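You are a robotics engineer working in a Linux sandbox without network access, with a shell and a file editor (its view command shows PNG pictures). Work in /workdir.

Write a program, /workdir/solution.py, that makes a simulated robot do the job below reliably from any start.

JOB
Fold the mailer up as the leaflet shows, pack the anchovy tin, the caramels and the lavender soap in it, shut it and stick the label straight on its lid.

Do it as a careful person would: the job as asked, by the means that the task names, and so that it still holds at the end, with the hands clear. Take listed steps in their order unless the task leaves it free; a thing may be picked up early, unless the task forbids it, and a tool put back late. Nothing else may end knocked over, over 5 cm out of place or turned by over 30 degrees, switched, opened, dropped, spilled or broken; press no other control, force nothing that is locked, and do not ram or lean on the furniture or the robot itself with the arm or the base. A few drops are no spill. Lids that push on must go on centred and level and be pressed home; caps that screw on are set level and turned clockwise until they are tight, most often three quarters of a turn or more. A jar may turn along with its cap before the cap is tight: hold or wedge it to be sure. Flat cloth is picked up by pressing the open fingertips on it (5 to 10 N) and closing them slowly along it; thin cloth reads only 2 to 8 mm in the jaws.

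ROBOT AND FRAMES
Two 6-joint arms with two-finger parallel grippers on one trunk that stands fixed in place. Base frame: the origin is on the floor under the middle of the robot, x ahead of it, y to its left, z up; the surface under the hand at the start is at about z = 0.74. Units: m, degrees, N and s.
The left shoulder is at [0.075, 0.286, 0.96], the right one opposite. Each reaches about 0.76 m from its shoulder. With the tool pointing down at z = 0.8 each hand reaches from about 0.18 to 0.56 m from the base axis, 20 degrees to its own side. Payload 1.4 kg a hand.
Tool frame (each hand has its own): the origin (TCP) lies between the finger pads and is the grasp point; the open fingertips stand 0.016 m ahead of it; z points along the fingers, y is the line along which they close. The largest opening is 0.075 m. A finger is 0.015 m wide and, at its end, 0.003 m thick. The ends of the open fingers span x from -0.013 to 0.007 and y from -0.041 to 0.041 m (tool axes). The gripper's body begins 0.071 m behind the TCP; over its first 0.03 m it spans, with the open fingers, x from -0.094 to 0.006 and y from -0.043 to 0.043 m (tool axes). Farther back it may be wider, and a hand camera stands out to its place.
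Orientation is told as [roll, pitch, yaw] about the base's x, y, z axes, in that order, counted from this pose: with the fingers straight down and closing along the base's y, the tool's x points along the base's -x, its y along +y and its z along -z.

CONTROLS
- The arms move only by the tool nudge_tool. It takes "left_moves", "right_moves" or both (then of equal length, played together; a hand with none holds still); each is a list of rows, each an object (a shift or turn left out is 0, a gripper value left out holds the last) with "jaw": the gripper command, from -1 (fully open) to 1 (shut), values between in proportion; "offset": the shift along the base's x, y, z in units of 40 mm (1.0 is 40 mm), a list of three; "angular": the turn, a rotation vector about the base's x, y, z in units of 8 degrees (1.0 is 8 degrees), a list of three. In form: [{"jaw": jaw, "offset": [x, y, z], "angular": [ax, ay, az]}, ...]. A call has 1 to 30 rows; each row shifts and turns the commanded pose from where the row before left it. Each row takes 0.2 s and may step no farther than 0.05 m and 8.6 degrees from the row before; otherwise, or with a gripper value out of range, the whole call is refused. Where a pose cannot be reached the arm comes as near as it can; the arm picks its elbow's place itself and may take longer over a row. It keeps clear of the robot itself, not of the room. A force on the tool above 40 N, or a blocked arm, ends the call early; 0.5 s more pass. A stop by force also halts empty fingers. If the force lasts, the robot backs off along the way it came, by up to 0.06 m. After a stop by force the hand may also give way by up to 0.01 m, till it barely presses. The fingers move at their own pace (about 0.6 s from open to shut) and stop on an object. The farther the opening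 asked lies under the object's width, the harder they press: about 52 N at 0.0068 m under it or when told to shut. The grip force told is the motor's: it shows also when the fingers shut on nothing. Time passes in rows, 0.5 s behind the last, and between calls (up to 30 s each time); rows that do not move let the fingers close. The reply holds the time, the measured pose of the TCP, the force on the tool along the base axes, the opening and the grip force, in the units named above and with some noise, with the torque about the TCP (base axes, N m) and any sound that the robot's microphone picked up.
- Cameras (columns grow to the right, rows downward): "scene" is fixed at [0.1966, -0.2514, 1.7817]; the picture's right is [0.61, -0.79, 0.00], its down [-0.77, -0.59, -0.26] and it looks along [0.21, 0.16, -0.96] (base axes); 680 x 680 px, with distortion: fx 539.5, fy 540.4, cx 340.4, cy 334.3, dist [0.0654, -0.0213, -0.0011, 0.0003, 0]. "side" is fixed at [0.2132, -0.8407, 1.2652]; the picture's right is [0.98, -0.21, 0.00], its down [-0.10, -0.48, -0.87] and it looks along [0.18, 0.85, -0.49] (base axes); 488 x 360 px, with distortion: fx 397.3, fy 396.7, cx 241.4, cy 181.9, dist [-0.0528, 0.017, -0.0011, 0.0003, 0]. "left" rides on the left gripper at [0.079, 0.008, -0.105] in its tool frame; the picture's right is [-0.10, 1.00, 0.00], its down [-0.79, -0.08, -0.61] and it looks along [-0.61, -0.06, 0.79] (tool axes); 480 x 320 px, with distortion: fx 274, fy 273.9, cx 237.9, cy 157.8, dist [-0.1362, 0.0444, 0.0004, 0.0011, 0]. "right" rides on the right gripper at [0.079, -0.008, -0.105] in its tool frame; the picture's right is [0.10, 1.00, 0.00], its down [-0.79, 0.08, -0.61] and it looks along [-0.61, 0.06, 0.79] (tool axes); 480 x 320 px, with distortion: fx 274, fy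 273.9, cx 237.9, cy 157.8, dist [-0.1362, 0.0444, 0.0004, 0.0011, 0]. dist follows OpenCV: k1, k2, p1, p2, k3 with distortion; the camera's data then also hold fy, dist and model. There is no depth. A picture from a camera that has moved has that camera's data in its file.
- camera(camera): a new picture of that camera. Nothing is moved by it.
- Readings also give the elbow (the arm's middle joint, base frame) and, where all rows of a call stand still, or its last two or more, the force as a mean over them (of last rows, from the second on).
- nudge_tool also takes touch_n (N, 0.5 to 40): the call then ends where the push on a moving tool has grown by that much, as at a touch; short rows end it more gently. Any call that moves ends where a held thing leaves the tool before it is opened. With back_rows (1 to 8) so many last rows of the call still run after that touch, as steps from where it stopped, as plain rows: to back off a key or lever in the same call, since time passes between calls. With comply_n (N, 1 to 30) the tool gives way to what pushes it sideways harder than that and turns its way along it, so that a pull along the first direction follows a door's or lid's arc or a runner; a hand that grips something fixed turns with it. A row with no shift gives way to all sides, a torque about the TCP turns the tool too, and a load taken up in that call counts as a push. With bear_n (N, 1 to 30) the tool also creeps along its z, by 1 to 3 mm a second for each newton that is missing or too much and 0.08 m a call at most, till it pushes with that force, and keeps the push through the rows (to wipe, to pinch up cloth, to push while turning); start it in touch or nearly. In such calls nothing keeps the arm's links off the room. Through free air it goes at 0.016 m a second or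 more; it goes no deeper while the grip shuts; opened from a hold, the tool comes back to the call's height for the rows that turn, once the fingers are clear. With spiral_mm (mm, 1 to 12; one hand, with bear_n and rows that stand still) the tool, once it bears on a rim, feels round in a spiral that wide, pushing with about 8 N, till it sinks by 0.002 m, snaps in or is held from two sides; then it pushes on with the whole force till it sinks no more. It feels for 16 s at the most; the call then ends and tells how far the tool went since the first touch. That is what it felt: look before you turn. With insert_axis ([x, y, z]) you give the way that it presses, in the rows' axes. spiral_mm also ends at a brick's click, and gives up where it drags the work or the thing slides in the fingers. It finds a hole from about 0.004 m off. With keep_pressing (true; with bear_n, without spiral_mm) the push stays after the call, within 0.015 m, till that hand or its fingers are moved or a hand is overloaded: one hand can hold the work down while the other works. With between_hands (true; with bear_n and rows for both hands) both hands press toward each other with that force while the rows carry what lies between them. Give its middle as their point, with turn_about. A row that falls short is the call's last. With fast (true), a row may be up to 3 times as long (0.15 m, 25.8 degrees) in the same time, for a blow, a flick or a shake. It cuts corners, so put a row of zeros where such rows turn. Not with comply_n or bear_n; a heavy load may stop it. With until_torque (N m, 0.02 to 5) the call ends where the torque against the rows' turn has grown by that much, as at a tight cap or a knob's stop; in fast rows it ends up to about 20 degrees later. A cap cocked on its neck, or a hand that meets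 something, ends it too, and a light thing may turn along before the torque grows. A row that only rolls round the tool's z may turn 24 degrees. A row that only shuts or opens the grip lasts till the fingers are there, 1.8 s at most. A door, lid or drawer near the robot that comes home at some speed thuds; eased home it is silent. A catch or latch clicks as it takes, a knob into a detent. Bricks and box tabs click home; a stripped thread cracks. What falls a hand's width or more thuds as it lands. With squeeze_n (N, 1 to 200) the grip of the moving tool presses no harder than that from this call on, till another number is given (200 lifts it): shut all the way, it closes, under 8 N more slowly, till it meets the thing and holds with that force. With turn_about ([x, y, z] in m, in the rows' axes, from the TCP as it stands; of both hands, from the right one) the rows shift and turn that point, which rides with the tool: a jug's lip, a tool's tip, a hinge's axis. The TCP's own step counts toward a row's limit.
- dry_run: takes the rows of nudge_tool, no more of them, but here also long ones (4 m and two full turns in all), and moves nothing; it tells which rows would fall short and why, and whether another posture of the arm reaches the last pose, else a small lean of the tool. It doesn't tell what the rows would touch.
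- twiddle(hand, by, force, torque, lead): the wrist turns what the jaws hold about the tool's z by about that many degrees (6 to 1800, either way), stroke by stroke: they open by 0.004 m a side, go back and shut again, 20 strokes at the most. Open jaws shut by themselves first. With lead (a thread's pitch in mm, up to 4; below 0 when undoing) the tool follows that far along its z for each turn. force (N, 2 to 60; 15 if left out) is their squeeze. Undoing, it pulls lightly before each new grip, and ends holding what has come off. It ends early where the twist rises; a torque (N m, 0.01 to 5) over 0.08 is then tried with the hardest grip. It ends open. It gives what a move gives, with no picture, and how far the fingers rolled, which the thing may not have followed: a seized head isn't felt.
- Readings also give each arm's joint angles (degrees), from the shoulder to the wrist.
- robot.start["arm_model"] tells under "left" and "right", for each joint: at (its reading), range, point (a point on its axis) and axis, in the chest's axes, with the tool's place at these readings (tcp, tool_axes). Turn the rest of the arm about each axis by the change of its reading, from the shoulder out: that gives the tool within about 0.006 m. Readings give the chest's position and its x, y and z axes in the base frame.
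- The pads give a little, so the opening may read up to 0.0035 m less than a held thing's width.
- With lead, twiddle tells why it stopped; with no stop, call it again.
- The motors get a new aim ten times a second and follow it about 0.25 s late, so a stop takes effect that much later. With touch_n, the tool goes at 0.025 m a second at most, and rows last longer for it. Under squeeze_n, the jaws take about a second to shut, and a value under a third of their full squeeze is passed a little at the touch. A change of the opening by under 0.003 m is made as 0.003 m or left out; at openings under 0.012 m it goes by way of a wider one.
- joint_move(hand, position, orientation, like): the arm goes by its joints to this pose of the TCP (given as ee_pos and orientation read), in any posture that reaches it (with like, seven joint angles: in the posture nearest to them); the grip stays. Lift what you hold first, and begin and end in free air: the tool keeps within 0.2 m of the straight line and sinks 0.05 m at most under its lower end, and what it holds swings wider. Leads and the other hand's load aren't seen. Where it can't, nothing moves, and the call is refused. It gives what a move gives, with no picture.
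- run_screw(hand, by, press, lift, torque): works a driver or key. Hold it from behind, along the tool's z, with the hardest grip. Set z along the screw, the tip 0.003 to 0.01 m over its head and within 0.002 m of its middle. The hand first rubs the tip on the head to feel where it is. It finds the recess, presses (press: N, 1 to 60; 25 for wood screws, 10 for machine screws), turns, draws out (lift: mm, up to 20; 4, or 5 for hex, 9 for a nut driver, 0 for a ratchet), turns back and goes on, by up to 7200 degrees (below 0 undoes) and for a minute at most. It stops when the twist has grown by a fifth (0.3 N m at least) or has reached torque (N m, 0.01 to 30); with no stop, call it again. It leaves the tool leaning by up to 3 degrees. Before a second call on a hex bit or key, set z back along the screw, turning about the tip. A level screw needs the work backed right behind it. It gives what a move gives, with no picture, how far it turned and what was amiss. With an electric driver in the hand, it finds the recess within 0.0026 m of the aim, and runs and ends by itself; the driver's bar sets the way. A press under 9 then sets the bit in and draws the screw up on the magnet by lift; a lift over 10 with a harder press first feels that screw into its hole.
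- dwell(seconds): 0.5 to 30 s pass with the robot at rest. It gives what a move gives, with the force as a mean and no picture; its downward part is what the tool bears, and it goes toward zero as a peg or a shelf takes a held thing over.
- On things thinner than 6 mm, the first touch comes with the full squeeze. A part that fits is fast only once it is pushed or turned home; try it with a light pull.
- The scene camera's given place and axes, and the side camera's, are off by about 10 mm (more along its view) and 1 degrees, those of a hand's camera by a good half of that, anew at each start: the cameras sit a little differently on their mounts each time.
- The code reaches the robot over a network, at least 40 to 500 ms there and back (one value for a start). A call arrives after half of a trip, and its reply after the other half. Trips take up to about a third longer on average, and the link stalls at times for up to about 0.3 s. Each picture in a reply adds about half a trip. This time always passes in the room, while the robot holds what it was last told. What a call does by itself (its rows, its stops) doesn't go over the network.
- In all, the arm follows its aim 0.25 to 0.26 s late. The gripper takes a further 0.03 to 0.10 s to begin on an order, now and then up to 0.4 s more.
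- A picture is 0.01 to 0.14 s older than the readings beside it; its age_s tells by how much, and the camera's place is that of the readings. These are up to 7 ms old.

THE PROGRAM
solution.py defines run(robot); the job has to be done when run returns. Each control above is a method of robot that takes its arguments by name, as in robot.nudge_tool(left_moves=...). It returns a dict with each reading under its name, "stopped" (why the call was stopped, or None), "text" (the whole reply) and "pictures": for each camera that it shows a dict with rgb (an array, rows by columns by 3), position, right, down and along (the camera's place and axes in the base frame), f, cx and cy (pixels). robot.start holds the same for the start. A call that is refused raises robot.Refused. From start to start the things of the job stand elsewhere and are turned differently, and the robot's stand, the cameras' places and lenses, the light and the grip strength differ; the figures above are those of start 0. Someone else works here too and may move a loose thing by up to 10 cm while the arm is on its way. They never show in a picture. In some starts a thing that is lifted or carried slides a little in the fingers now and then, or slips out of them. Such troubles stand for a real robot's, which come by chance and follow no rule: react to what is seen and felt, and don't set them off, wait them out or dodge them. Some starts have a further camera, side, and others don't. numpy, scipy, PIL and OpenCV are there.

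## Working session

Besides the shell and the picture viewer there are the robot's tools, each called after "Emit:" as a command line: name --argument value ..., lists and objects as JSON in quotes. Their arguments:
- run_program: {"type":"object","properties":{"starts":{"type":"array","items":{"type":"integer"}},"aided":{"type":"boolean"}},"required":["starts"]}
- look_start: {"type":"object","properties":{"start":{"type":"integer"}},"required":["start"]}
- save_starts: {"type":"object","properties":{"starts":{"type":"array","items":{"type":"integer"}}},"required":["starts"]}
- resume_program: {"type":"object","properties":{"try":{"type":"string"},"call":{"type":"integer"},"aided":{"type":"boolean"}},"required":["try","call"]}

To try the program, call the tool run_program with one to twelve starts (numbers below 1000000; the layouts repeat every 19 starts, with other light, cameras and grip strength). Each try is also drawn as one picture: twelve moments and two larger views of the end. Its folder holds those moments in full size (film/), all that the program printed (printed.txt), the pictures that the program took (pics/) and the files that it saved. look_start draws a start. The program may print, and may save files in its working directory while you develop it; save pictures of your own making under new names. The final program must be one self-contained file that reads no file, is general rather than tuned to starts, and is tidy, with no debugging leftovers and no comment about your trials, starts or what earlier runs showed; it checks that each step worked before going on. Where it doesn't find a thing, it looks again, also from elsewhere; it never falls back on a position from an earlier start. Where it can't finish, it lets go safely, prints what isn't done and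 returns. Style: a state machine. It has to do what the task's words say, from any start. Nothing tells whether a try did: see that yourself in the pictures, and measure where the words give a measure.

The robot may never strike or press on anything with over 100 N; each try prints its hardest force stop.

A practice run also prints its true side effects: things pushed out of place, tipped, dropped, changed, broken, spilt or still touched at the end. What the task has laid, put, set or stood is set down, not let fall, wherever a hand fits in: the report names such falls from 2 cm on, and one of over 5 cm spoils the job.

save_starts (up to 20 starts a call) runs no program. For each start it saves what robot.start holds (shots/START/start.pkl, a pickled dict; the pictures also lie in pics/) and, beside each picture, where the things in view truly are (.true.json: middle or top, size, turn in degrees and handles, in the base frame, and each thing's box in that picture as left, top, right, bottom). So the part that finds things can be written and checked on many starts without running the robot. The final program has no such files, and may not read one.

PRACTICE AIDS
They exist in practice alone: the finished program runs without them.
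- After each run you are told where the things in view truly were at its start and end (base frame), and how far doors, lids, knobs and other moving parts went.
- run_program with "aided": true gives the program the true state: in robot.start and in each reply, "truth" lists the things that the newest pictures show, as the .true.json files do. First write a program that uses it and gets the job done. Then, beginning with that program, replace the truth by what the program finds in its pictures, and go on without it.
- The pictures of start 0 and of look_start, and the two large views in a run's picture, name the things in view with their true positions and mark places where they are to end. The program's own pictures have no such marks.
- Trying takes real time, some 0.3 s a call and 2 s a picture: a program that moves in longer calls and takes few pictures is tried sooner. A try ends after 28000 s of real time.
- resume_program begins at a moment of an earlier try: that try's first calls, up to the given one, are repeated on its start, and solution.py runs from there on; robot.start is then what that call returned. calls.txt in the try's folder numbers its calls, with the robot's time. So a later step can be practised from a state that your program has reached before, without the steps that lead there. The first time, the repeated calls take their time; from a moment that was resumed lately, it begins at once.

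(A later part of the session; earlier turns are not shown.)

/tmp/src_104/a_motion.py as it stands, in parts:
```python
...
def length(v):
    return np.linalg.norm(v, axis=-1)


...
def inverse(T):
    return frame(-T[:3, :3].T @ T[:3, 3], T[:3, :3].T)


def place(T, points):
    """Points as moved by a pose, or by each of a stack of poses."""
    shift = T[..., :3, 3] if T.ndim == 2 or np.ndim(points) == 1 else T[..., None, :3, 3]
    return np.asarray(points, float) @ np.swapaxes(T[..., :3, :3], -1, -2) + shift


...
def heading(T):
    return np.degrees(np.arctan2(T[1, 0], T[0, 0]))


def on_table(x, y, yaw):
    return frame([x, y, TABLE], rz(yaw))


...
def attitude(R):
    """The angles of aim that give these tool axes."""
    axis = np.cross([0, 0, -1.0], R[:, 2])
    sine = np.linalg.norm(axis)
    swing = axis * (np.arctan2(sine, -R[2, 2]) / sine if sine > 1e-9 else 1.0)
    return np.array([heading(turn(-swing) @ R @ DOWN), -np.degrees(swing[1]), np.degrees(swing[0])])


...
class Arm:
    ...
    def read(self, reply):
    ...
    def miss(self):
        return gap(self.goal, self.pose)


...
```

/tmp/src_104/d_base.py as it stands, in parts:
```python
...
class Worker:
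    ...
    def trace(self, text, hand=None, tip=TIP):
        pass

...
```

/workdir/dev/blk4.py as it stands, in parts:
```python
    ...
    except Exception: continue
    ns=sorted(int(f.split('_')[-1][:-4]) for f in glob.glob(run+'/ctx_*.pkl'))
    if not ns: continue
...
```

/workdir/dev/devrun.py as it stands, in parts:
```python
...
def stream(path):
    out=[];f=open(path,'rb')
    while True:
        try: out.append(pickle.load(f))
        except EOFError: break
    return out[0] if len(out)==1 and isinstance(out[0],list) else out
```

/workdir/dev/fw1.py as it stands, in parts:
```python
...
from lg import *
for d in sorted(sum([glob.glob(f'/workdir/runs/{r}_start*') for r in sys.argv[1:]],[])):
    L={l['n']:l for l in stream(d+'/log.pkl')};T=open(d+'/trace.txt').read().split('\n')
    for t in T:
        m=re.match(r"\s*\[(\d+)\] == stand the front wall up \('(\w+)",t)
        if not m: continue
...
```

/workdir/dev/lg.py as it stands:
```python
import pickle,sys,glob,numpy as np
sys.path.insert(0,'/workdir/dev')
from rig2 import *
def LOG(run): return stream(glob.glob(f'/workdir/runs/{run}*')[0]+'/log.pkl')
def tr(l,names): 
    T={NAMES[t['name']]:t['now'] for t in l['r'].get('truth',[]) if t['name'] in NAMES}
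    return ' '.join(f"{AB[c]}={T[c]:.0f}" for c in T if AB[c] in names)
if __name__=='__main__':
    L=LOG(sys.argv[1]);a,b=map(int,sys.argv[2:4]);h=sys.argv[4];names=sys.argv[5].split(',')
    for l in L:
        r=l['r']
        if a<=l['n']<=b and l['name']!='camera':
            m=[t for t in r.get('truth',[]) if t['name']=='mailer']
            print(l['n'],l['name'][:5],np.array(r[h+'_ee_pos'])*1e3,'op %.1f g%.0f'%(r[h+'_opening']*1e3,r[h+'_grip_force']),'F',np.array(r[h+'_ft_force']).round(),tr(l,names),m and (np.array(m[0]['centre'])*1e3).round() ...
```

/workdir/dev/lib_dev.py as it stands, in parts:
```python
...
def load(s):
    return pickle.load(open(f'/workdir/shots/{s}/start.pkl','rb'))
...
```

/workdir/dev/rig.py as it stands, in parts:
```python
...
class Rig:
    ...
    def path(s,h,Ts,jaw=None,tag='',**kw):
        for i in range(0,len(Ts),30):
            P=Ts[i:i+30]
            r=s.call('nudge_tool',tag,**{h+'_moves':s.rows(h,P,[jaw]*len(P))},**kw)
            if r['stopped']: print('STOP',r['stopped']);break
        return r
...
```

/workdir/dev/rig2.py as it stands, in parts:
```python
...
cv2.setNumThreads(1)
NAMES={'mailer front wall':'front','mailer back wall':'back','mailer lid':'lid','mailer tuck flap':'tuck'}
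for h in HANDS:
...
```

```bash
cd /workdir/dev; python lg.py 104_start200 361 392 right F,B | cut -c1-200; python - <<'EOF'
import sys;sys.path.insert(0,'/workdir/dev')
from lg import *
L={l['n']:l for l in LOG('104_start200')}
w,tr=pickle.load(open('/workdir/runs/104_start200/ctx_361.pkl','rb'));a=w.hands['right']
for k in range(362,392):
    l=L[k]
    if l['name']=='camera': continue
    a.read(l['r']);P=inverse(w.box)@a.pose
    print(k,l['name'][:5],[h[0] for h in HANDS if h+'_moves' in l['kw']],place(P,TIP)*1e3,attitude(P[:3,:3]))
EOF
```

```text
362 joint [ 310.4 -296.5  914.8] op 0.0 g44 F [ 3. -0.  2.]  [384. -42. 742.] 
363 nudge [ 402.4 -131.9  762.8] op 0.0 g43 F [-5. -1.  2.] B=89 F=43 [384. -42. 742.] 
367 nudge [ 405.1 -133.4  753.6] op 0.0 g43 F [-5. -2.  9.] B=88 F=43 [385. -40. 741.] 
368 nudge [ 404.6 -134.4  751.5] op 0.0 g43 F [-6. -3. 19.] B=88 F=43 [385. -40. 741.] 
369 nudge [ 403.3 -135.2  749.7] op 0.0 g46 F [-5. -4. 24.] B=88 F=43 [385. -40. 741.] 
370 joint [ 403.7 -135.   750.9] op 0.0 g43 F [-6. -4. 24.] B=88 F=43 [385. -40. 741.] 
371 nudge [ 403.8 -134.9  750.9] op 0.0 g44 F [-5. -4. 23.] F=43 B=88 [385. -40. 741.] 
374 nudge [ 403.8 -134.9  750.9] op 0.0 g44 F [-5. -3. 24.] F=52 B=88 [385. -40. 742.] 
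375 nudge [ 403.9 -134.9  750.9] op 0.0 g44 F [-4. -3. 23.] F=56 B=88 [385. -40. 741.] 
376 nudge [ 404.  -134.7  750.9] op 0.0 g43 F [-4. -2. 23.] F=67 B=88 [386. -40. 742.] 
377 nudge [ 404.2 -134.3  750.8] op 0.0 g43 F [-4. -2. 22.] F=70 B=88 [387. -39. 742.] 
378 nudge [ 404.6 -133.9  750.8] op 0.0 g43 F [-3. -1. 22.] F=73 B=88 [389. -39. 741.] 
379 nudge [ 405.  -133.6  750.7] op 0.0 g43 F [-4. -2. 23.] F=76 B=88 [394. -38. 741.] 
380 nudge [ 405.5 -133.3  750.6] op 0.0 g43 F [-4. -2. 22.] F=77 B=87 [397. -37. 741.] 
381 nudge [ 405.9 -133.   750.9] op 0.0 g43 F [-2. -2. 22.] F=76 B=87 [401. -36. 741.] 
382 nudge [ 406.3 -132.8  750.9] op 0.0 g43 F [-4. -2. 22.] F=75 B=87 [404. -36. 741.] 
383 nudge [ 406.7 -132.6  750.3] op 0.0 g43 F [-4. -2. 21.] F=74 B=87 [405. -36. 741.] 
384 nudge [ 406.7 -132.6  750.3] op 0.0 g43 F [-2. -2. 21.] F=71 B=87 [405. -36. 741.] 
385 nudge [ 406.9 -132.5  750.3] op 0.0 g43 F [-4. -2. 21.] F=71 B=87 [407. -36. 741.] 
386 dwell [ 407.1 -132.4  750.3] op 0.0 g44 F [-3. -1. 22.] F=71 B=87 [408. -36. 741.] 
387 nudge [ 407.3 -132.2  750.8] op 0.0 g43 F [-3. -2. 21.] F=51 B=87 [408. -35. 741.] 
388 nudge [ 407.3 -132.2  750.8] op 0.0 g43 F [-3. -2. 22.] F=44 B=87 [408. -35. 741.] 
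389 nudge [ 408.8 -130.7  753.1] op 0.0 g43 F [-0. -3.  7.] F=44 B=87 [408. -35. 741.] 
390 nudge [ 408.4 -129.8  763.7] op 0.0 g44 F [-1. -1. -4.] F=44 B=87 [408. -35. 741.] 
391 nudge [ 402.5 -177.2  832. ] op 0.0 g43 F [ 0.  2. -3.] F=44 B=87 [408. -35. 741.] 
392 nudge [ 400.6 -177.2  832.2] op 0.0 g43 F [-1.  2. -2.] F=44 B=87 [408. -35. 741.] 
362 joint [] [ -72.1 -249.1  159.8] [25.   7.7 14. ]
363 nudge ['r'] [ 19.  -81.3  15.9] [-90.    4.9  33.5]
367 nudge ['r'] [ 21.8 -83.    6.7] [-90.2   5.3  32.8]
368 nudge ['r'] [ 21.3 -84.    4.5] [-90.3   5.1  32.4]
369 nudge ['r'] [ 20.  -84.9   2.6] [-90.5   4.8  32. ]
370 joint [] [ 20.4 -84.6   3.8] [-90.8   4.8  32.4]
371 nudge ['l'] [ 20.5 -84.5   3.9] [-90.8   4.8  32.5]
374 nudge ['l'] [ 20.5 -84.5   3.9] [-90.8   4.8  32.5]
375 nudge ['l'] [ 20.6 -84.5   3.9] [-90.8   4.8  32.5]
376 nudge ['l'] [ 20.7 -84.3   3.9] [-90.7   4.8  32.5]
377 nudge ['l'] [ 20.9 -84.    3.8] [-90.7   4.8  32.6]
378 nudge ['l'] [ 21.2 -83.5   3.8] [-90.6   4.9  32.6]
379 nudge ['l'] [ 21.7 -83.2   3.7] [-90.5   5.   32.7]
380 nudge ['l'] [ 22.2 -82.9   3.7] [-90.5   5.1  32.8]
381 nudge ['l'] [ 22.6 -82.6   4. ] [-90.4   5.3  32.8]
382 nudge ['l'] [ 23.1 -82.4   3.9] [-90.3   5.4  32.8]
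383 nudge ['l'] [ 23.4 -82.2   3.4] [-90.3   5.4  32.8]
384 nudge ['l'] [ 23.4 -82.2   3.4] [-90.3   5.4  32.8]
385 nudge ['l'] [ 23.6 -82.1   3.5] [-90.3   5.4  32.9]
386 dwell [] [ 23.8 -82.    3.5] [-90.4   5.4  32.8]
387 nudge ['l'] [ 24.  -81.8   3.9] [-90.4   5.5  32.9]
388 nudge ['l'] [ 24.  -81.8   3.9] [-90.4   5.4  32.9]
389 nudge ['r'] [ 25.5 -80.2   6.4] [-90.2   5.7  33.6]
390 nudge ['r'] [ 25.  -79.2  17. ] [-90.3   5.3  34. ]
391 nudge ['r'] [  19.2 -126.1   84.6] [-90.6   5.7  33.8]
```

View /workdir/runs/104_start200/film.png

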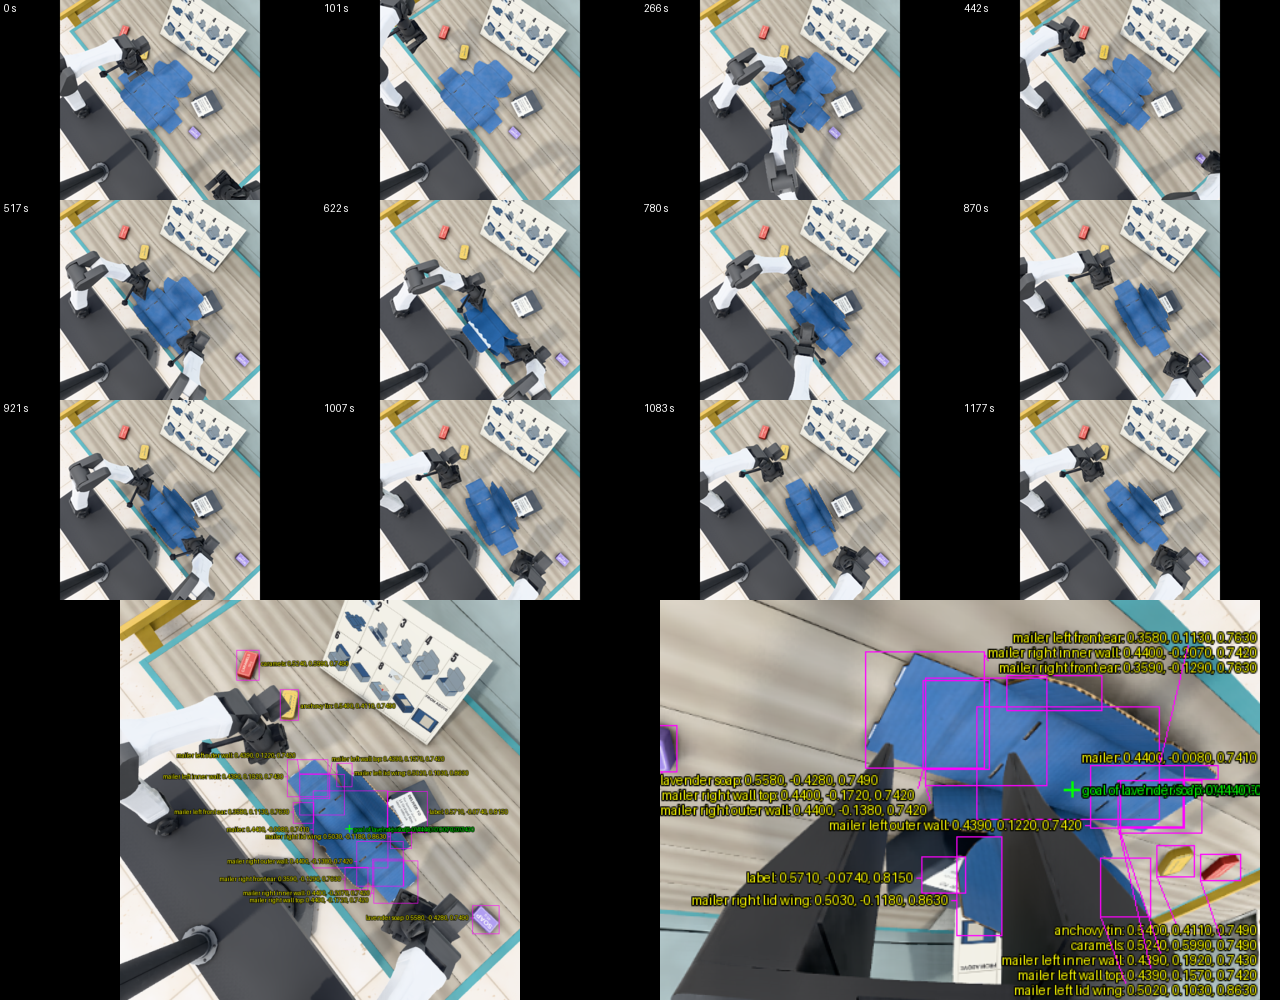

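```bash
cd /workdir/dev; cat > fw2.py <<'EOF'
import sys,glob,re
from lg import *
for d in sorted(sum([glob.glob(f'/workdir/runs/{r}_start*') for r in sys.argv[1:]],[])):
  try:
    T=open(d+'/trace.txt').read().split('\n');ms=[m for m in (re.match(r"\s*\[(\d+)\] == stand the front wall up \('(\w+)",t) for t in T) if m]
    if not ms: continue
    L={l['n']:l for l in stream(d+'/log.pkl')};ctx=sorted(int(f.split('_')[-1][:-4]) for f in glob.glob(d+'/ctx_*.pkl'))
    for m in ms[:2]:
        n,h=int(m[1]),OTHER[m[2]];w,tr=pickle.load(open(d+f'/ctx_{max(c for c in ctx if c<=n)}.pkl','rb'));a=w.hands[h]
        see=next(x for x in (re.match(r"\s*\[(\d+)\] SEE mailer +(-?\d+) (-?\d+) y(\S+)",t) for t in T) if x and int(x[1])>n);box=on_table(int(see[2])/1e3,int(see[3])/1e3,float(see[4]))
        k1=next(int(x[1]) for x in (re.match(r"\s*\[(\d+)\] swing",t) for t in T) if x and int(x[1])>n)
        k2=next(k for k in range(k1,n+90) if L[k]['name']=='dwell')
        a.read(L[k1]['r']);P=inverse(box)@a.pose
        g=lambda k,nm:[t for t in L[k]['r'].get('truth',[]) if t['name']==nm]
        m1,m2=g(k1,'mailer'),g(k2,'mailer');f=g(k2,'mailer front wall')
        print(d.split('/')[-1].replace('_start','_').ljust(8),h[0],'box %.0f %4.0f y%3.0f'%(*box[:2,3]*1e3,heading(box)),'tip',place(P,TIP)*1e3,'att',attitude(P[:3,:3]),'F %.0f'%length(a.force),'q',np.degrees(a.q[3:]).round(),'| turn',m1 and m2 and round(m2[0]['yaw']-m1[0]['yaw']),'moved',m1 and m2 and round(length(np.subtract(m1[0]['centre'],m2[0]['centre']))*1e3),'front',f and round(f[0]['now']))
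  except Exception as e: print(d,repr(e))
EOF
python fw2.py 101 102 103 104 | cut -c1-190
```

```text
103_19   l box 391   78 y -2 tip [14.  85.6  0.8] att [ 92.7   2.2 -37.2] F 28 q [19. 51. 84.] | turn 0 moved 0 front 147
103_23   l box 366  161 y 22 tip [19.7 85.8  6.1] att [ 93.5   4.  -37.6] F 34 q [ -1.  52. 100.] | turn 6 moved 25 front 70
103_23   l box 388  171 y 28 tip [27.6 84.1  7.8] att [ 92.3   5.8 -38.2] F 32 q [ -9.  53. 107.] | turn 6 moved 23 front 72
103_24   l box 373    0 y  0 tip [25.  84.6  3.8] att [ 92.    5.3 -36.5] F 29 q [ -2.  54. 108.] | turn 0 moved 1 front 155
103_33   l box 375  139 y -0 tip [14.9 85.3  7.3] att [ 92.9   2.  -37.6] F 30 q [32. 54. 77.] | turn 0 moved 1 front 147
103_38   l box 386   81 y -2 tip [14.8 86.   2.2] att [ 92.9   2.4 -37.2] F 29 q [18. 51. 84.] | turn 0 moved 0 front 147
103_39   l box 355  189 y 26 tip [13.7 83.8 11.2] att [ 93.1   3.1 -39.6] F 33 q [-2. 50. 94.] | turn 7 moved 27 front 70
103_39   l box 379  202 y 33 tip [25.2 83.  10.7] att [ 92.6   5.2 -39. ] F 34 q [-11.  52. 103.] | turn 5 moved 23 front 72
103_42   l box 399  101 y  8 tip [15.  84.2  5.3] att [ 93.1   2.8 -37.3] F 32 q [13. 52. 98.] | turn 0 moved 1 front 147
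103_45   l box 426  152 y 11 tip [19.5 83.3  8.9] att [ 93.3   3.2 -37.9] F 30 q [23. 53. 93.] | turn 7 moved 27 front 70
103_45   l box 454  159 y 18 tip [22.8 84.3 10.3] att [ 90.9   4.7 -38. ] F 32 q [16. 53. 99.] | turn 7 moved 30 front 70
103_48   r box 377  -47 y  1 tip [ 26.  -86.7   4.1] att [-92.2   4.7  36.2] F 29 q [13. 55. 98.] | turn -1 moved 1 front 149
103_56   l box 379   94 y -2 tip [16.8 86.1  1.3] att [ 92.8   2.5 -37.3] F 26 q [17. 53. 87.] | turn 0 moved 1 front 146
103_64   l box 405  157 y 17 tip [28.7 84.1  8.4] att [ 91.6   5.6 -37.6] F 29 q [ 9. 53. 98.] | turn 0 moved 1 front 145
103_76   l box 387   81 y -1 tip [19.4 86.9  1.7] att [ 91.7   3.6 -36.4] F 27 q [15. 52. 85.] | turn 0 moved 0 front 147
104_190  l box 386   83 y -2 tip [15.9 82.5  2.4] att [ 90.8   3.7 -33.3] F 22 q [15. 55. 85.] | turn 13 moved 26 front 72
104_190  l box 415   77 y 11 tip [10.7 80.   2. ] att [ 90.2   2.9 -33.7] F 23 q [  0.  56. 102.] | turn 11 moved 22 front 72
104_191  l box 385  230 y 16 tip [15.2 81.1  4.8] att [ 90.4   3.9 -34.1] F 23 q [22. 55. 77.] | turn 10 moved 20 front 72
104_191  l box 380  189 y  8 tip [18.  82.9  4.6] att [ 90.5   4.8 -33.3] F 23 q [23. 56. 77.] | turn 10 moved 20 front 72
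104_193  l box 381   10 y  4 tip [17.7 86.5 -1.7] att [ 91.    4.3 -31.7] F 22 q [ -2.  59. 109.] | turn 13 moved 24 front 72
104_193  r box 406    6 y 17 tip [ 13.4 -81.9   1.1] att [-90.8   3.2  32.6] F 22 q [33. 55. 88.] | turn -11 moved 20 front 72
104_194  l box 381  119 y  0 tip [19.3 81.8  4.7] att [ 90.4   5.5 -33.5] F 23 q [21. 55. 85.] | turn 11 moved 21 front 72
104_194  l box 401  111 y 12 tip [21.2 82.8  3. ] att [ 90.    5.  -32.2] F 25 q [  8.  58. 100.] | turn 4 moved 9 front 143
104_195  l box 380   -1 y  1 tip [19.  83.1  2.5] att [ 90.7   4.4 -32.6] F 24 q [  2.  58. 108.] | turn 12 moved 23 front 72
104_195  r box 406   -8 y 13 tip [ 16.8 -82.    3.5] att [-90.4   4.5  32.7] F 23 q [31. 58. 92.] | turn -12 moved 25 front 72
104_196  r box 381  -16 y  0 tip [ 19.  -85.1   4.9] att [-90.7   4.8  33.3] F 26 q [ 10.  58. 103.] | turn -13 moved 25 front 72
104_196  l box 407  -10 y-13 tip [19.  82.2  3.4] att [ 89.9   4.8 -32.3] F 24 q [32. 57. 93.] | turn 12 moved 25 front 72
104_197  l box 370  189 y  0 tip [17.8 80.8  6.4] att [ 90.5   5.  -34. ] F 24 q [33. 57. 72.] | turn 12 moved 22 front 71
104_197  l box 392  183 y 12 tip [14.2 78.5  6.6] att [ 90.4   3.8 -34.5] F 25 q [20. 56. 87.] | turn 5 moved 11 front 143
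104_200  r box 373  -38 y  0 tip [ 20.5 -85.    3.9] att [-90.8   4.8  32.5] F 24 q [ 11.  59. 100.] | turn -11 moved 23 front 71
104_200  l box 396  -33 y-12 tip [15.9 83.   0.4] att [ 90.2   4.2 -31.6] F 23 q [ 22.  58. 101.] | turn 13 moved 25 front 72
104_203  l box 380  -17 y -4 tip [16.3 84.   1.9] att [ 90.5   4.1 -32.4] F 27 q [  8.  59. 108.] | turn 11 moved 23 front 72
104_203  r box 404  -26 y  7 tip [ 12.4 -80.    4. ] att [-90.1   3.5  33.3] F 24 q [25. 54. 90.] | turn -12 moved 24 front 72
104_204  l box 376  137 y -1 tip [16.7 79.7  5.7] att [ 90.5   4.1 -34.3] F 23 q [27. 57. 79.] | turn 13 moved 24 front 72
104_204  l box 403  130 y 12 tip [18.  81.2  5.8] att [ 90.    4.4 -33.2] F 25 q [12. 58. 95.] | turn 12 moved 23 front 72
104_207  l box 385    1 y  0 tip [21.7 83.7  4.6] att [ 90.4   5.1 -32.6] F 24 q [  8.  62. 109.] | turn 12 moved 25 front 72
104_207  r box 411   -7 y 13 tip [ 10.9 -79.4   4.3] att [-90.    3.9  33.7] F 24 q [29. 56. 89.] | turn -12 moved 22 front 72
104_208  l box 385   67 y 10 tip [12.7 83.6  1.3] att [ 90.7   3.2 -33. ] F 23 q [ -4.  59. 106.] | turn 11 moved 20 front 72
104_208  r box 407   69 y 21 tip [ 15.  -84.4  -1.3] att [-90.6   3.8  32. ] F 20 q [37. 58. 92.] | turn -13 moved 25 front 72
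```

```bash
cd /workdir; for s in 191 203; do echo "=== $s"; awk '/== raise the right/{f=1} /== raise the left/{f=0} f' runs/104_start$s/trace.txt | grep -E "==|!!|rolled|SEE mailer.*=|rooms|click" | cut -c1-210 | head -58; done
```

```text
=== 191
  [1282] == raise the right side ('right',)
  [1287] SEE mailer  309 236 y5.6 err -16 -1 0.6 LBE=87(84) 0.2s
  [1317] SEE mailer  313 236 y5.5 err -17 -0 0.5 RT=9(3) RI=11(18) 0.2s
  [1317] SEE mailer  313 236 y5.5 err -17 -0 0.5 RT=10(3) RI=10(18) 0.2s
  [1340] SEE mailer  315 237 y5.3 err -15 -1 0.3 LFE=88(84) RO=43(43) RT=9(3) RI=13(18) 0.3s
  [1340] SEE mailer  315 237 y5.3 err -15 -1 0.3 LFE=89(84) RT=11(3) RI=11(18) 0.3s
  [1340] rooms [-6. -6.]
  [1347] SEE mailer  315 237 y5.3 err -15 -1 0.3 LFE=88(84) RT=10(3) 0.2s
  [1351] SEE mailer  363 237 y24.2 err -16 0 0.2 LBE=84(84) RT=10(3) 0.2s
  [1354] SEE mailer  369 239 y27.4 err -16 -0 0.4 LFE=86(84) RT=9(3) 0.1s
  [1360] SEE mailer  369 238 y27.5 err -16 -1 0.5 RT=9(3) 0.2s
  [1369] SEE mailer  369 238 y27.5 err -16 -1 0.5 L=-2 RT=10(3) 0.2s
  [1373] SEE mailer  372 239 y29.4 err -16 -1 0.4 RT=9(3) 0.1s
  [1376] SEE mailer  373 239 y30.7 err -16 -1 0.7 RT=9(3) 0.1s
  [1379] SEE mailer  374 240 y31.1 err -16 -0 0.1 RT=9(3) 0.1s
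  [1385] SEE mailer  374 240 y31.2 err -16 -0 0.2 RT=9(3) 0.2s
  [1391] rooms [20.5 20.5]
  [1391] == roll the right side in ('right', 8)
  [1415] SEE mailer  373 240 y30.9 err -15 -0 0.9 F=84(84) B=89(88) LW=-0(-2) RI=10(18) 0.2s
  [1422] SEE mailer  372 240 y30.7 err -16 -0 0.7 RT=9(3) RI=10(18) 0.1s
  [1424] rolled [150, 76, 189, 37] 0.0555 r [  -9.8 -167.    51.3] miss [ 1.8 -2.5  5.2] felt [-0.1  0.2  0.2]
  [1425] rolled [122, 81, 161, 46] 0.0525 r [  -9.9 -137.4   58. ] miss [ 1.9 -4.1  5.5] felt [-0.4  0.4 -0.6]
  [1426] rolled [93, 80, 131, 46] 0.0522 r [ -11.8 -115.6   57.7] miss [3.8 3.6 5.3] felt [ 1.4  3.8 -3.2]
  [1427] rolled [84, 73, 118, 44] 0.0462 r [ -12.  -111.6   56.1] miss [ 4.  10.6  2.4] felt [  3.1   7.2 -10.7]
  [1428] rolled [81, 66, 108, 42] 0.0363 r [ -12.1 -107.3   55.1] miss [ 4.1 12.8 -1.1] felt [  3.9   9.  -14.9]
  [1429] rolled [77, 55, 103, 38] 0.0307 r [ -12.2 -106.7   58.8] miss [  4.2  16.7 -12.3] felt [  7.5  10.6 -20. ]
  !! the right strip has caught on something ['drive', 'advance', 'working', 'roll_side', 'expect']
  [1443] SEE mailer  368 241 y28.4 err -16 -0 0.4 F=82(82) B=86(85) RO=52(51) RT=9(4) RI=12(18) 0.3s
  [1443] SEE mailer  368 241 y28.4 err -16 -0 0.4 RT=8(4) RI=12(18) 0.3s
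  [1451] rooms [6.2 6.2]
  [1458] SEE mailer  368 241 y28.4 err -16 -0 0.4 RT=9(4) 0.2s
  [1462] SEE mailer  374 240 y30.8 err -17 0 0.8 LBE=82(82) RT=8(4) 0.1s
  [1468] SEE mailer  375 240 y30.9 err -16 0 0.9 LW=-3 RT=8(4) 0.2s
  [1474] rooms [20. 20.]
  [1474] == roll the right side in ('right', 8)
  [1498] SEE mailer  373 240 y31.1 err -16 0 0.1 F=84(84) B=90(88) RBE=86 RO=48 RI=13(18) 0.2s
  [1506] SEE mailer  373 240 y31.0 err -16 -0 -0.0 RT=9(3) RI=13(18) 0.1s
  [1508] rolled [150, 76, 189, 37] 0.0555 r [ -11.5 -167.    49.3] miss [ 3.5 -2.5  7.2] felt [-0.4  0.1  0.2]
  [1509] rolled [122, 81, 161, 46] 0.0525 r [  -9.8 -137.5   60. ] miss [ 1.8 -4.   3.5] felt [-0.   0.6 -0.7]
  [1510] rolled [93, 80, 131, 46] 0.0525 r [  -8.4 -113.9   60.5] miss [0.4 1.9 2.5] felt [ 0.5  3.  -2.6]
  [1511] rolled [84, 73, 118, 44] 0.0448 r [  -8.6 -109.6   59.1] miss [ 0.6  8.6 -0.6] felt [ 2.2  6.1 -9.3]
  [1512] rolled [81, 66, 108, 42] 0.0352 r [-11.1 -91.4  50. ] miss [ 3.1 -3.1  4. ] felt [ -0.1   3.8 -12.3]
  [1514] rolled [77, 55, 103, 38] 0.0303 r [-19.4 -87.2  32.7] miss [11.4 -2.8 13.8] felt [-0.7  0.9 -4.8]
  [1515] rolled [74, 43, 103, 34] 0.0303 r [-19.6 -85.4  23.4] miss [13.6 -3.1 15.1] felt [ 0.6  0.  -4.2]
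  [1516] rolled [75, 31, 103, 30] 0.0274 r [-15.4 -87.9  17.2] miss [19.4 -1.1 13.3] felt [ 2.3 -0.4 -2. ]
  !! stopped in row 4 (right hand): the arm was blocked; the commanded pose is now the measured one ['go', 'go', 'follow', 'send', 'play']
  [1546] SEE mailer  375 245 y32.7 err -16 0 0.7 B=88(86) LFE=84(83) RO=77 RT=89(54) RI=90(61) 0.3s
  [1546] SEE mailer  375 245 y32.5 err -16 0 0.5 LFE=86(83) RO=53 RT=29(54) RI=89(61) 0.3s
  [1554] rooms [22. 22.]
  [1554] == roll the right side in ('right', 8)
  [1578] SEE mailer  373 244 y32.0 err -16 -1 0.0 RO=51 0.1s
  [1585] SEE mailer  373 244 y32.0 err -16 0 0.0 LBE=80(79) RT=30(54) RI=89(61) 0.2s
  [1587] rolled [150, 82, 183, 46] 0.0488 r [ -12.7 -168.3   52.2] miss [ 4.7  1.8 11.8] felt [ 0.6  0.6 -0.4]
  [1588] rolled [112, 79, 141, 44] 0.0459 r [ -14.9 -125.7   50.2] miss [ 6.9 -0.8 11.3] felt [0.4 0.2 0.1]
  [1589] rolled [92, 77, 115, 48] 0.0363 r [ -12.1 -105.8   53.8] miss [4.1 2.3 8.7] felt [ 0.8  1.9 -0.7]
  [1591] rolled [83, 74, 103, 50] 0.03 r [ -7.3 -91.8  59.7] miss [-0.7 -1.2  2.3] felt [ 0.6  1.7 -1. ]
  [1592] rolled [81, 66, 102, 46] 0.0281 r [ -8.3 -91.9  48.2] miss [0.3 0.4 7.8] felt [-0.3  0.6 -1.5]
  [1593] rolled [78, 58, 102, 44] 0.0274 r [-12.2 -88.5  35.3] miss [ 4.2 -1.5 15.7] felt [-0.8 -0.1 -4.1]
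=== 203
  [904] == raise the right side ('right',)
  [909] SEE mailer  382 -51 y0.3 err -8 0 0.3 RW=-0 0.2s
  [916] SEE mailer  383 -52 y0.3 err -9 1 -0.7 F=83(84) 0.1s
  [932] SEE mailer  384 -52 y0.3 err -8 -0 -0.7 RT=9(7) RI=8(10) 0.2s
  [955] SEE mailer  385 -53 y0.5 err -8 0 -0.5 RBE=81 RO=44(44) 0.3s
  [955] rooms [19.1 22. ]
  [955] == roll the right side in ('right', 15)
  [979] SEE mailer  384 -52 y-0.2 err -9 1 -0.2 F=92(92) B=89(89) LBE=81(78) LW=0(-1) 0.2s
  [987] SEE mailer  385 -52 y-0.3 err -8 1 -0.3 L=-2 RFE=86(88) RBE=84 0.1s
  [989] rolled [150, 76, 189, 37] 0.0551 r [  -9.6 -167.2   56.7] miss [ 1.6 -2.3 -0.2] felt [-0.1 -0.5  1.2]
  [990] rolled [122, 81, 161, 46] 0.052 r [  -8.8 -138.    64.7] miss [ 0.8 -3.5 -1.2] felt [-0.3  0.2 -0.5]
  [991] rolled [93, 80, 131, 46] 0.0517 r [ -11.8 -113.1   61.3] miss [3.8 1.1 1.7] felt [ 0.9  3.8 -2.9]
  [992] rolled [84, 73, 118, 44] 0.0449 r [ -12.  -103.3   55.6] miss [4.  2.3 2.9] felt [ 0.4  4.1 -6.6]
  [993] rolled [81, 66, 108, 42] 0.0354 r [-11.1 -94.8  55. ] miss [ 3.1  0.3 -1. ] felt [  1.5   6.6 -13.7]
  [994] rolled [77, 55, 103, 38] 0.0326 r [ -9.7 -90.1  57.1] miss [  1.7   0.1 -10.6] felt [  5.3  10.7 -22.9]
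  [995] rolled [74, 43, 103, 34] 0.0296 r [ -7.2 -86.5  61.1] miss [  1.2  -2.  -22.6] felt [ 11.5  11.2 -34. ]
  !! the right strip has caught on something ['drive', 'advance', 'working', 'roll_side', 'expect']
  [1009] SEE mailer  385 -52 y-0.0 err -8 -0 -0.0 RO=49(51) RT=8(38) 0.3s
  [1009] SEE mailer  385 -52 y-0.1 err -8 -0 -0.1 RO=51(51) RT=42(38) RI=6(10) 0.3s
  [1009] rooms [22. 22.]
  [1009] == roll the right side in ('right', 8)
  [1014] SEE mailer  385 -52 y-0.2 err -8 -0 -0.2 RI=6(10) 0.2s
  [1028] SEE mailer  382 -51 y-0.2 err -9 -0 -0.2 RI=5(10) 0.2s
  [1036] SEE mailer  383 -51 y-0.2 err -8 -0 -0.2 RO=49(48) RI=6(10) 0.1s
  [1038] rolled [150, 76, 189, 37] 0.0547 r [  -8.9 -166.6   56.8] miss [ 0.9 -2.9 -0.3] felt [-0.4 -0.5  0.5]
  [1039] rolled [122, 81, 161, 46] 0.0517 r [  -8.6 -137.9   64.7] miss [ 0.6 -3.6 -1.2] felt [-0.4 -0.1  0. ]
  [1040] rolled [93, 80, 131, 46] 0.0517 r [  -8.6 -109.5   65. ] miss [ 0.6 -2.5 -2. ] felt [ 0.3  2.  -2.1]
  [1041] rolled [84, 73, 118, 44] 0.0449 r [ -8.6 -97.4  56.3] miss [ 0.6 -3.6  2.2] felt [-1.5 -0.5 -2.6]
  [1042] rolled [81, 66, 108, 42] 0.0357 r [ -9.2 -91.8  54.6] miss [ 1.2 -2.7 -0.6] felt [ -0.7   3.  -10.7]
  [1043] rolled [77, 55, 103, 38] 0.0303 r [ -9.  -89.7  57.5] miss [  1.   -0.3 -11. ] felt [  4.7   9.7 -21.4]
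  [1044] rolled [74, 43, 103, 34] 0.0296 r [ -7.3 -87.1  60. ] miss [  1.3  -1.4 -21.5] felt [ 12.   12.1 -36.2]
  !! the right strip has caught on something ['drive', 'advance', 'working', 'roll_side', 'expect']
  [1058] SEE mailer  383 -51 y-0.2 err -8 -0 -0.2 RO=51(51) 0.3s
  [1058] SEE mailer  383 -51 y-0.2 err -8 -0 -0.2 LW=-2(-2) 0.3s
  [1058] rooms [22. 22.]
  [1058] == roll the right side in ('right', 8)
  [1085] SEE mailer  380 -50 y-0.1 err -8 0 -0.1 LFE=83(80) 0.1s
  [1087] rolled [150, 76, 189, 37] 0.0547 r [  -7.8 -166.8   56.8] miss [-0.2 -2.7 -0.3] felt [-0.3 -0.4  0.4]
  [1088] rolled [122, 81, 161, 46] 0.0517 r [  -8.1 -137.4   65.3] miss [ 0.1 -4.1 -1.8] felt [-0.7 -0.2 -0.2]
  [1089] rolled [93, 80, 131, 46] 0.0517 r [  -8.2 -108.3   65.8] miss [ 0.2 -3.7 -2.8] felt [-0.4  0.8 -1.1]
  [1090] rolled [84, 73, 118, 44] 0.0449 r [ -8.6 -97.8  55.7] miss [ 0.6 -3.2  2.8] felt [-2.1 -1.  -1.8]
  [1091] rolled [81, 66, 108, 42] 0.0357 r [-10.5 -92.1  48.5] miss [ 2.5 -2.4  5.5] felt [-2.  -0.  -5.6]
  [1092] rolled [77, 55, 103, 38] 0.0292 r [-10.9 -89.9  43.6] miss [ 2.9 -0.1  2.9] felt [-0.7  1.9 -8.6]
  [1093] rolled [74, 43, 103, 34] 0.0292 r [-10.2 -87.1  36.6] miss [ 4.2 -1.4  1.9] felt [-0.   0.1 -4.5]
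  [1094] rolled [75, 31, 103, 30] 0.0265 r [ -5.6 -87.1  25.9] miss [ 9.6 -1.9  4.6] felt [ 1.7 -0.6 -3.5]
   [1100] >> heard: click, click
  !! stopped in row 2 (right hand): the force on the tool passed its limit at 40 N (the readings are from after the stop); the commanded pose is now the measured one ['go', 'go', 'follow', 'send', 'play']
  [1119] SEE mailer  382 -50 y0.6 err -8 0 -0.4 F=90(91) RFE=90(90) RBE=90 RO=90(90) RT=90(93) RI=90(87) 0.3s
  [1119] rooms [22.]
```

```bash
cd /workdir/dev; cat sd1.py; python sd1.py 104 | cut -c1-220
```

```text
import sys,glob,re
from lg import *
for d in sorted(sum([glob.glob(f'/workdir/runs/{r}_start*') for r in sys.argv[1:]],[])):
    L={l['n']:l for l in stream(d+'/log.pkl')};T=open(d+'/trace.txt').read().split('\n')
    def ang(n,h):
        o={}
        for k in range(n,max(n-8,0),-1):
            for t in L[k]['r'].get('truth',[]):
                if t['name'] in NAMES: o.setdefault(NAMES[t['name']],t['now'])
        return '/'.join('%.0f'%o.get(h+' '+c,np.nan) for c in('outer','top','inner'))
    s=d.split('/')[-1].ljust(12);step=''
    for t in T:
        m=re.match(r'\s*\[(\d+)\] (.*)',t)
        if not m: continue
        n,x=int(m[1]),m[2]
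        if x.startswith('=='):
            step=x;h='left' if 'left side' in x else 'right'
            if 'raise the' in x and 'side' in x: s+=' |'+h[0].upper()
            if 'roll the' in x: s+=' roll@'+ang(n,h)
        if 'side' in step and 'raise' in step:
            if x.startswith('under'): s+=' u'+ang(n,h)
            if x.startswith('pinched'): s+=' p%.0f'%(float(x.split()[1])*1e3)
        if 'roll' in step and x.startswith('rolled [81, 66'): s+=' >'+ang(n,h)
    print(s)
104_start190
104_start191 |R u-0/1/16 p20 roll@43/3/18 >92/12/19 roll@50/4/18 >91/77/33 roll@52/54/61 >86/58/79 roll@52/54/61 >84/52/73 roll@52/53/61 >84/58/67
104_start193
104_start194 |R u0/1/11 p18 roll@45/1/11 >90/92/21 |L u1/4/10 p24 roll@44/4/10 >90/99/18
104_start195
104_start196
104_start197 |R u1/5/30 p22 roll@38/4/27 >87/82/49 |L u0/2/12 p22 roll@44/1/12 >90/98/21
104_start200
104_start203 |R u0/8/10 p2 roll@44/8/10 >90/69/23 roll@51/38/10 >89/75/18 roll@51/42/10 >86/92/22 |L u1/5/26 p15 roll@39/4/23 >90/82/41
104_start204
104_start207 |R u1/2/30 p20 roll@39/1/27 >85/76/51 |L u1/5/23 p20 roll@42/4/21 >87/89/36
104_start208
```

```bash
cd /workdir/dev; cat > sd3.py <<'EOF'
import sys,glob,re
from lg import *
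for d in sorted(sum([glob.glob(f'/workdir/runs/{r}_start*') for r in sys.argv[1:]],[])):
    T=open(d+'/trace.txt').read().split('\n')
    if not any('rolled' in t for t in T): continue
    L={l['n']:l for l in stream(d+'/log.pkl')}
    def ang(n,h):
        o={}
        for k in range(n,max(n-8,0),-1):
            for t in L[k]['r'].get('truth',[]):
                if t['name'] in NAMES: o.setdefault(NAMES[t['name']],t['now'])
        return '/'.join('%.0f'%o.get(h+' '+c,np.nan) for c in('outer','top','inner'))
    s='';box=''
    for t in T:
        m=re.match(r'\s*\[(\d+)\] (.*)',t)
        if not m: continue
        n,x=int(m[1]),m[2]
        if x.startswith('SEE mailer') and 'UNSEEN' not in x: box=' '.join(x.split()[2:5])
        if x.startswith('== roll'):
            h='left' if 'left side' in x else 'right';k=0;s=d.split('/')[-1].replace('_start','_').ljust(8)+h[0]+' '+box.ljust(15)+ang(n,h).ljust(9)
        if x.startswith('rolled'):
            k+=1;v=re.findall(r'\[([^\]]*)\]',x);miss=[float(u) for u in v[2].split()]
            if k<=4: s+=' (%d,%d)'%(round(miss[1]*SIDE[h]),round(miss[2]))
            if k in(3,5): s+=' '+ang(n,h)
            if k==5: print(s)
EOF
python sd3.py 101 102 103 104
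```

```text
103_19  r 384 34 y-0.3   40/1/25   (1,-2) (2,-2) (2,2) 90/6/32 (0,2) 88/81/48
103_19  l 384 37 y0.1    43/10/8   (2,0) (4,-1) (1,2) 90/16/11 (0,3) 90/99/19
103_23  r 384 131 y6.6   43/5/17   (3,-2) (3,-2) (2,-1) 90/10/22 (3,0) 89/98/31
103_23  l 384 131 y6.1   37/5/24   (2,0) (3,0) (4,2) 90/10/31 (3,3) 90/77/46
103_24  r 377 3 y-0.2    39/1/25   (4,-1) (4,0) (1,2) 90/9/35 (0,3) 90/81/46
103_24  l 379 5 y-0.5    43/3/21   (3,0) (3,0) (3,1) 90/9/30 (2,2) 87/86/42
103_33  r 385 -10 y-0.5  38/4/25   (1,0) (2,-1) (3,-1) 90/6/28 (2,1) 90/71/51
103_33  l 390 -9 y0.3    38/4/25   (2,0) (3,-2) (2,-1) 90/7/30 (2,1) 86/82/48
103_38  r 373 23 y0.2    38/3/26   (1,-1) (2,0) (3,-1) 90/6/30 (2,1) 90/73/51
103_38  l 372 25 y0.5    42/1/24   (2,-3) (2,-3) (3,0) 90/5/30 (0,0) 86/81/47
103_39  r 374 199 y-4.4  41/11/12  (4,-5) (6,-6) (3,-5) 90/15/16 (5,-2) 88/95/30
103_39  l 373 179 y8.6   37/7/24   (2,-3) (4,-4) (4,-2) 90/9/26 (4,-2) 90/68/47
103_42  r 361 123 y-0.4  39/5/21   (3,-4) (4,-4) (2,0) 90/9/26 (2,0) 88/90/40
103_42  l 362 123 y-0.7  37/9/19   (2,-2) (3,-2) (4,1) 90/12/22 (2,1) 90/81/36
103_45  r 339 167 y4.2   46/9/10   (3,0) (4,-1) (3,0) 90/16/15 (1,1) 90/98/22
103_45  l 354 89 y-0.2   36/4/25   (2,-3) (2,-3) (2,-1) 90/7/30 (3,2) 85/79/48
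103_48  r 380 -49 y0.8   37/5/24   (2,0) (2,0) (1,2) 90/8/28 (1,2) 90/80/45
103_48  l 387 -49 y0.7   42/4/20   (3,-1) (4,-3) (2,-2) 90/8/24 (1,-1) 90/84/38
103_56  r 364 141 y-0.4  41/3/22   (2,-4) (3,-5) (2,-1) 90/6/26 (1,0) 90/77/44
103_56  l 362 141 y-0.1  39/4/22   (2,-1) (3,-2) (4,0) 90/8/28 (1,0) 90/70/41
103_64  r 349 173 y6.8   36/1/32   (3,-3) (4,-4) (5,-6) 89/4/38 (6,-2) 86/12/122
103_64  r 349 171 y6.5   52/39/79  (-1,2) (0,-1) (7,-11) 83/38/78 (4,-11) 90/38/78
103_64  r 349 170 y6.0   52/38/78  (1,0) (2,-2) (7,-12) 83/38/78 (4,-11) 91/38/78
103_64  r 350 169 y5.8   52/38/78  (1,0) (2,-2) (6,-11) 81/38/77 (5,-11) 90/38/77
103_64  r 350 170 y6.1   52/38/78  (-2,5) (2,-2) (6,-11) 82/38/78 (4,-11) 90/38/78
103_76  r 391 83 y-1.0   43/3/20   (2,-3) (3,-3) (3,-2) 90/8/26 (2,-1) 89/85/39
103_76  l 389 82 y-1.2   38/5/25   (2,0) (2,-1) (2,2) 90/9/30 (0,2) 89/77/45
104_191 r 374 240 y31.2  43/3/18   (2,5) (4,6) (-4,5) 90/8/19 (-11,2) 92/12/19
104_191 r 375 240 y30.9  50/4/18   (2,7) (4,4) (-2,2) 90/8/21 (-9,-1) 91/77/33
104_191 r 375 245 y32.5  52/54/61  (-2,12) (1,11) (-2,9) 63/53/62 (1,2) 86/58/79
104_191 r 366 254 y29.2  52/54/61  (-2,9) (0,-1) (0,-2) 71/53/61 (0,-1) 84/52/73
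104_191 r 359 270 y27.4  52/53/61  (-2,7) (1,-1) (0,-1) 71/52/60 (0,-1) 84/58/67
104_194 r 350 149 y11.6  45/1/11   (2,0) (4,-3) (-1,-2) 90/9/17 (-1,-1) 90/92/21
104_194 l 376 64 y-0.3   44/4/10   (2,0) (3,-2) (-2,1) 90/13/16 (-2,3) 90/99/18
104_197 r 336 200 y10.9  38/4/27   (3,-1) (5,-2) (4,-4) 90/7/32 (1,0) 87/82/49
104_197 l 364 101 y4.7   44/1/12   (2,0) (3,-2) (-2,1) 90/12/20 (1,3) 90/98/21
104_203 r 385 -53 y0.5   44/8/10   (2,0) (4,-1) (-1,2) 90/16/15 (-2,3) 90/69/23
104_203 r 385 -52 y-0.1  51/38/10  (3,0) (4,-1) (2,-2) 84/44/10 (4,2) 89/75/18
104_203 r 383 -51 y-0.2  51/42/10  (3,0) (4,-2) (4,-3) 83/46/10 (3,3) 86/92/22
104_203 l 385 -49 y0.5   39/4/23   (3,-2) (5,-4) (2,-2) 90/9/30 (1,1) 90/82/41
104_207 r 388 -3 y-0.9   39/1/27   (2,1) (2,0) (-1,-1) 90/8/35 (3,0) 85/76/51
104_207 l 391 -2 y-0.3   42/4/21   (2,-1) (3,-1) (1,0) 90/11/27 (3,2) 87/89/36
```

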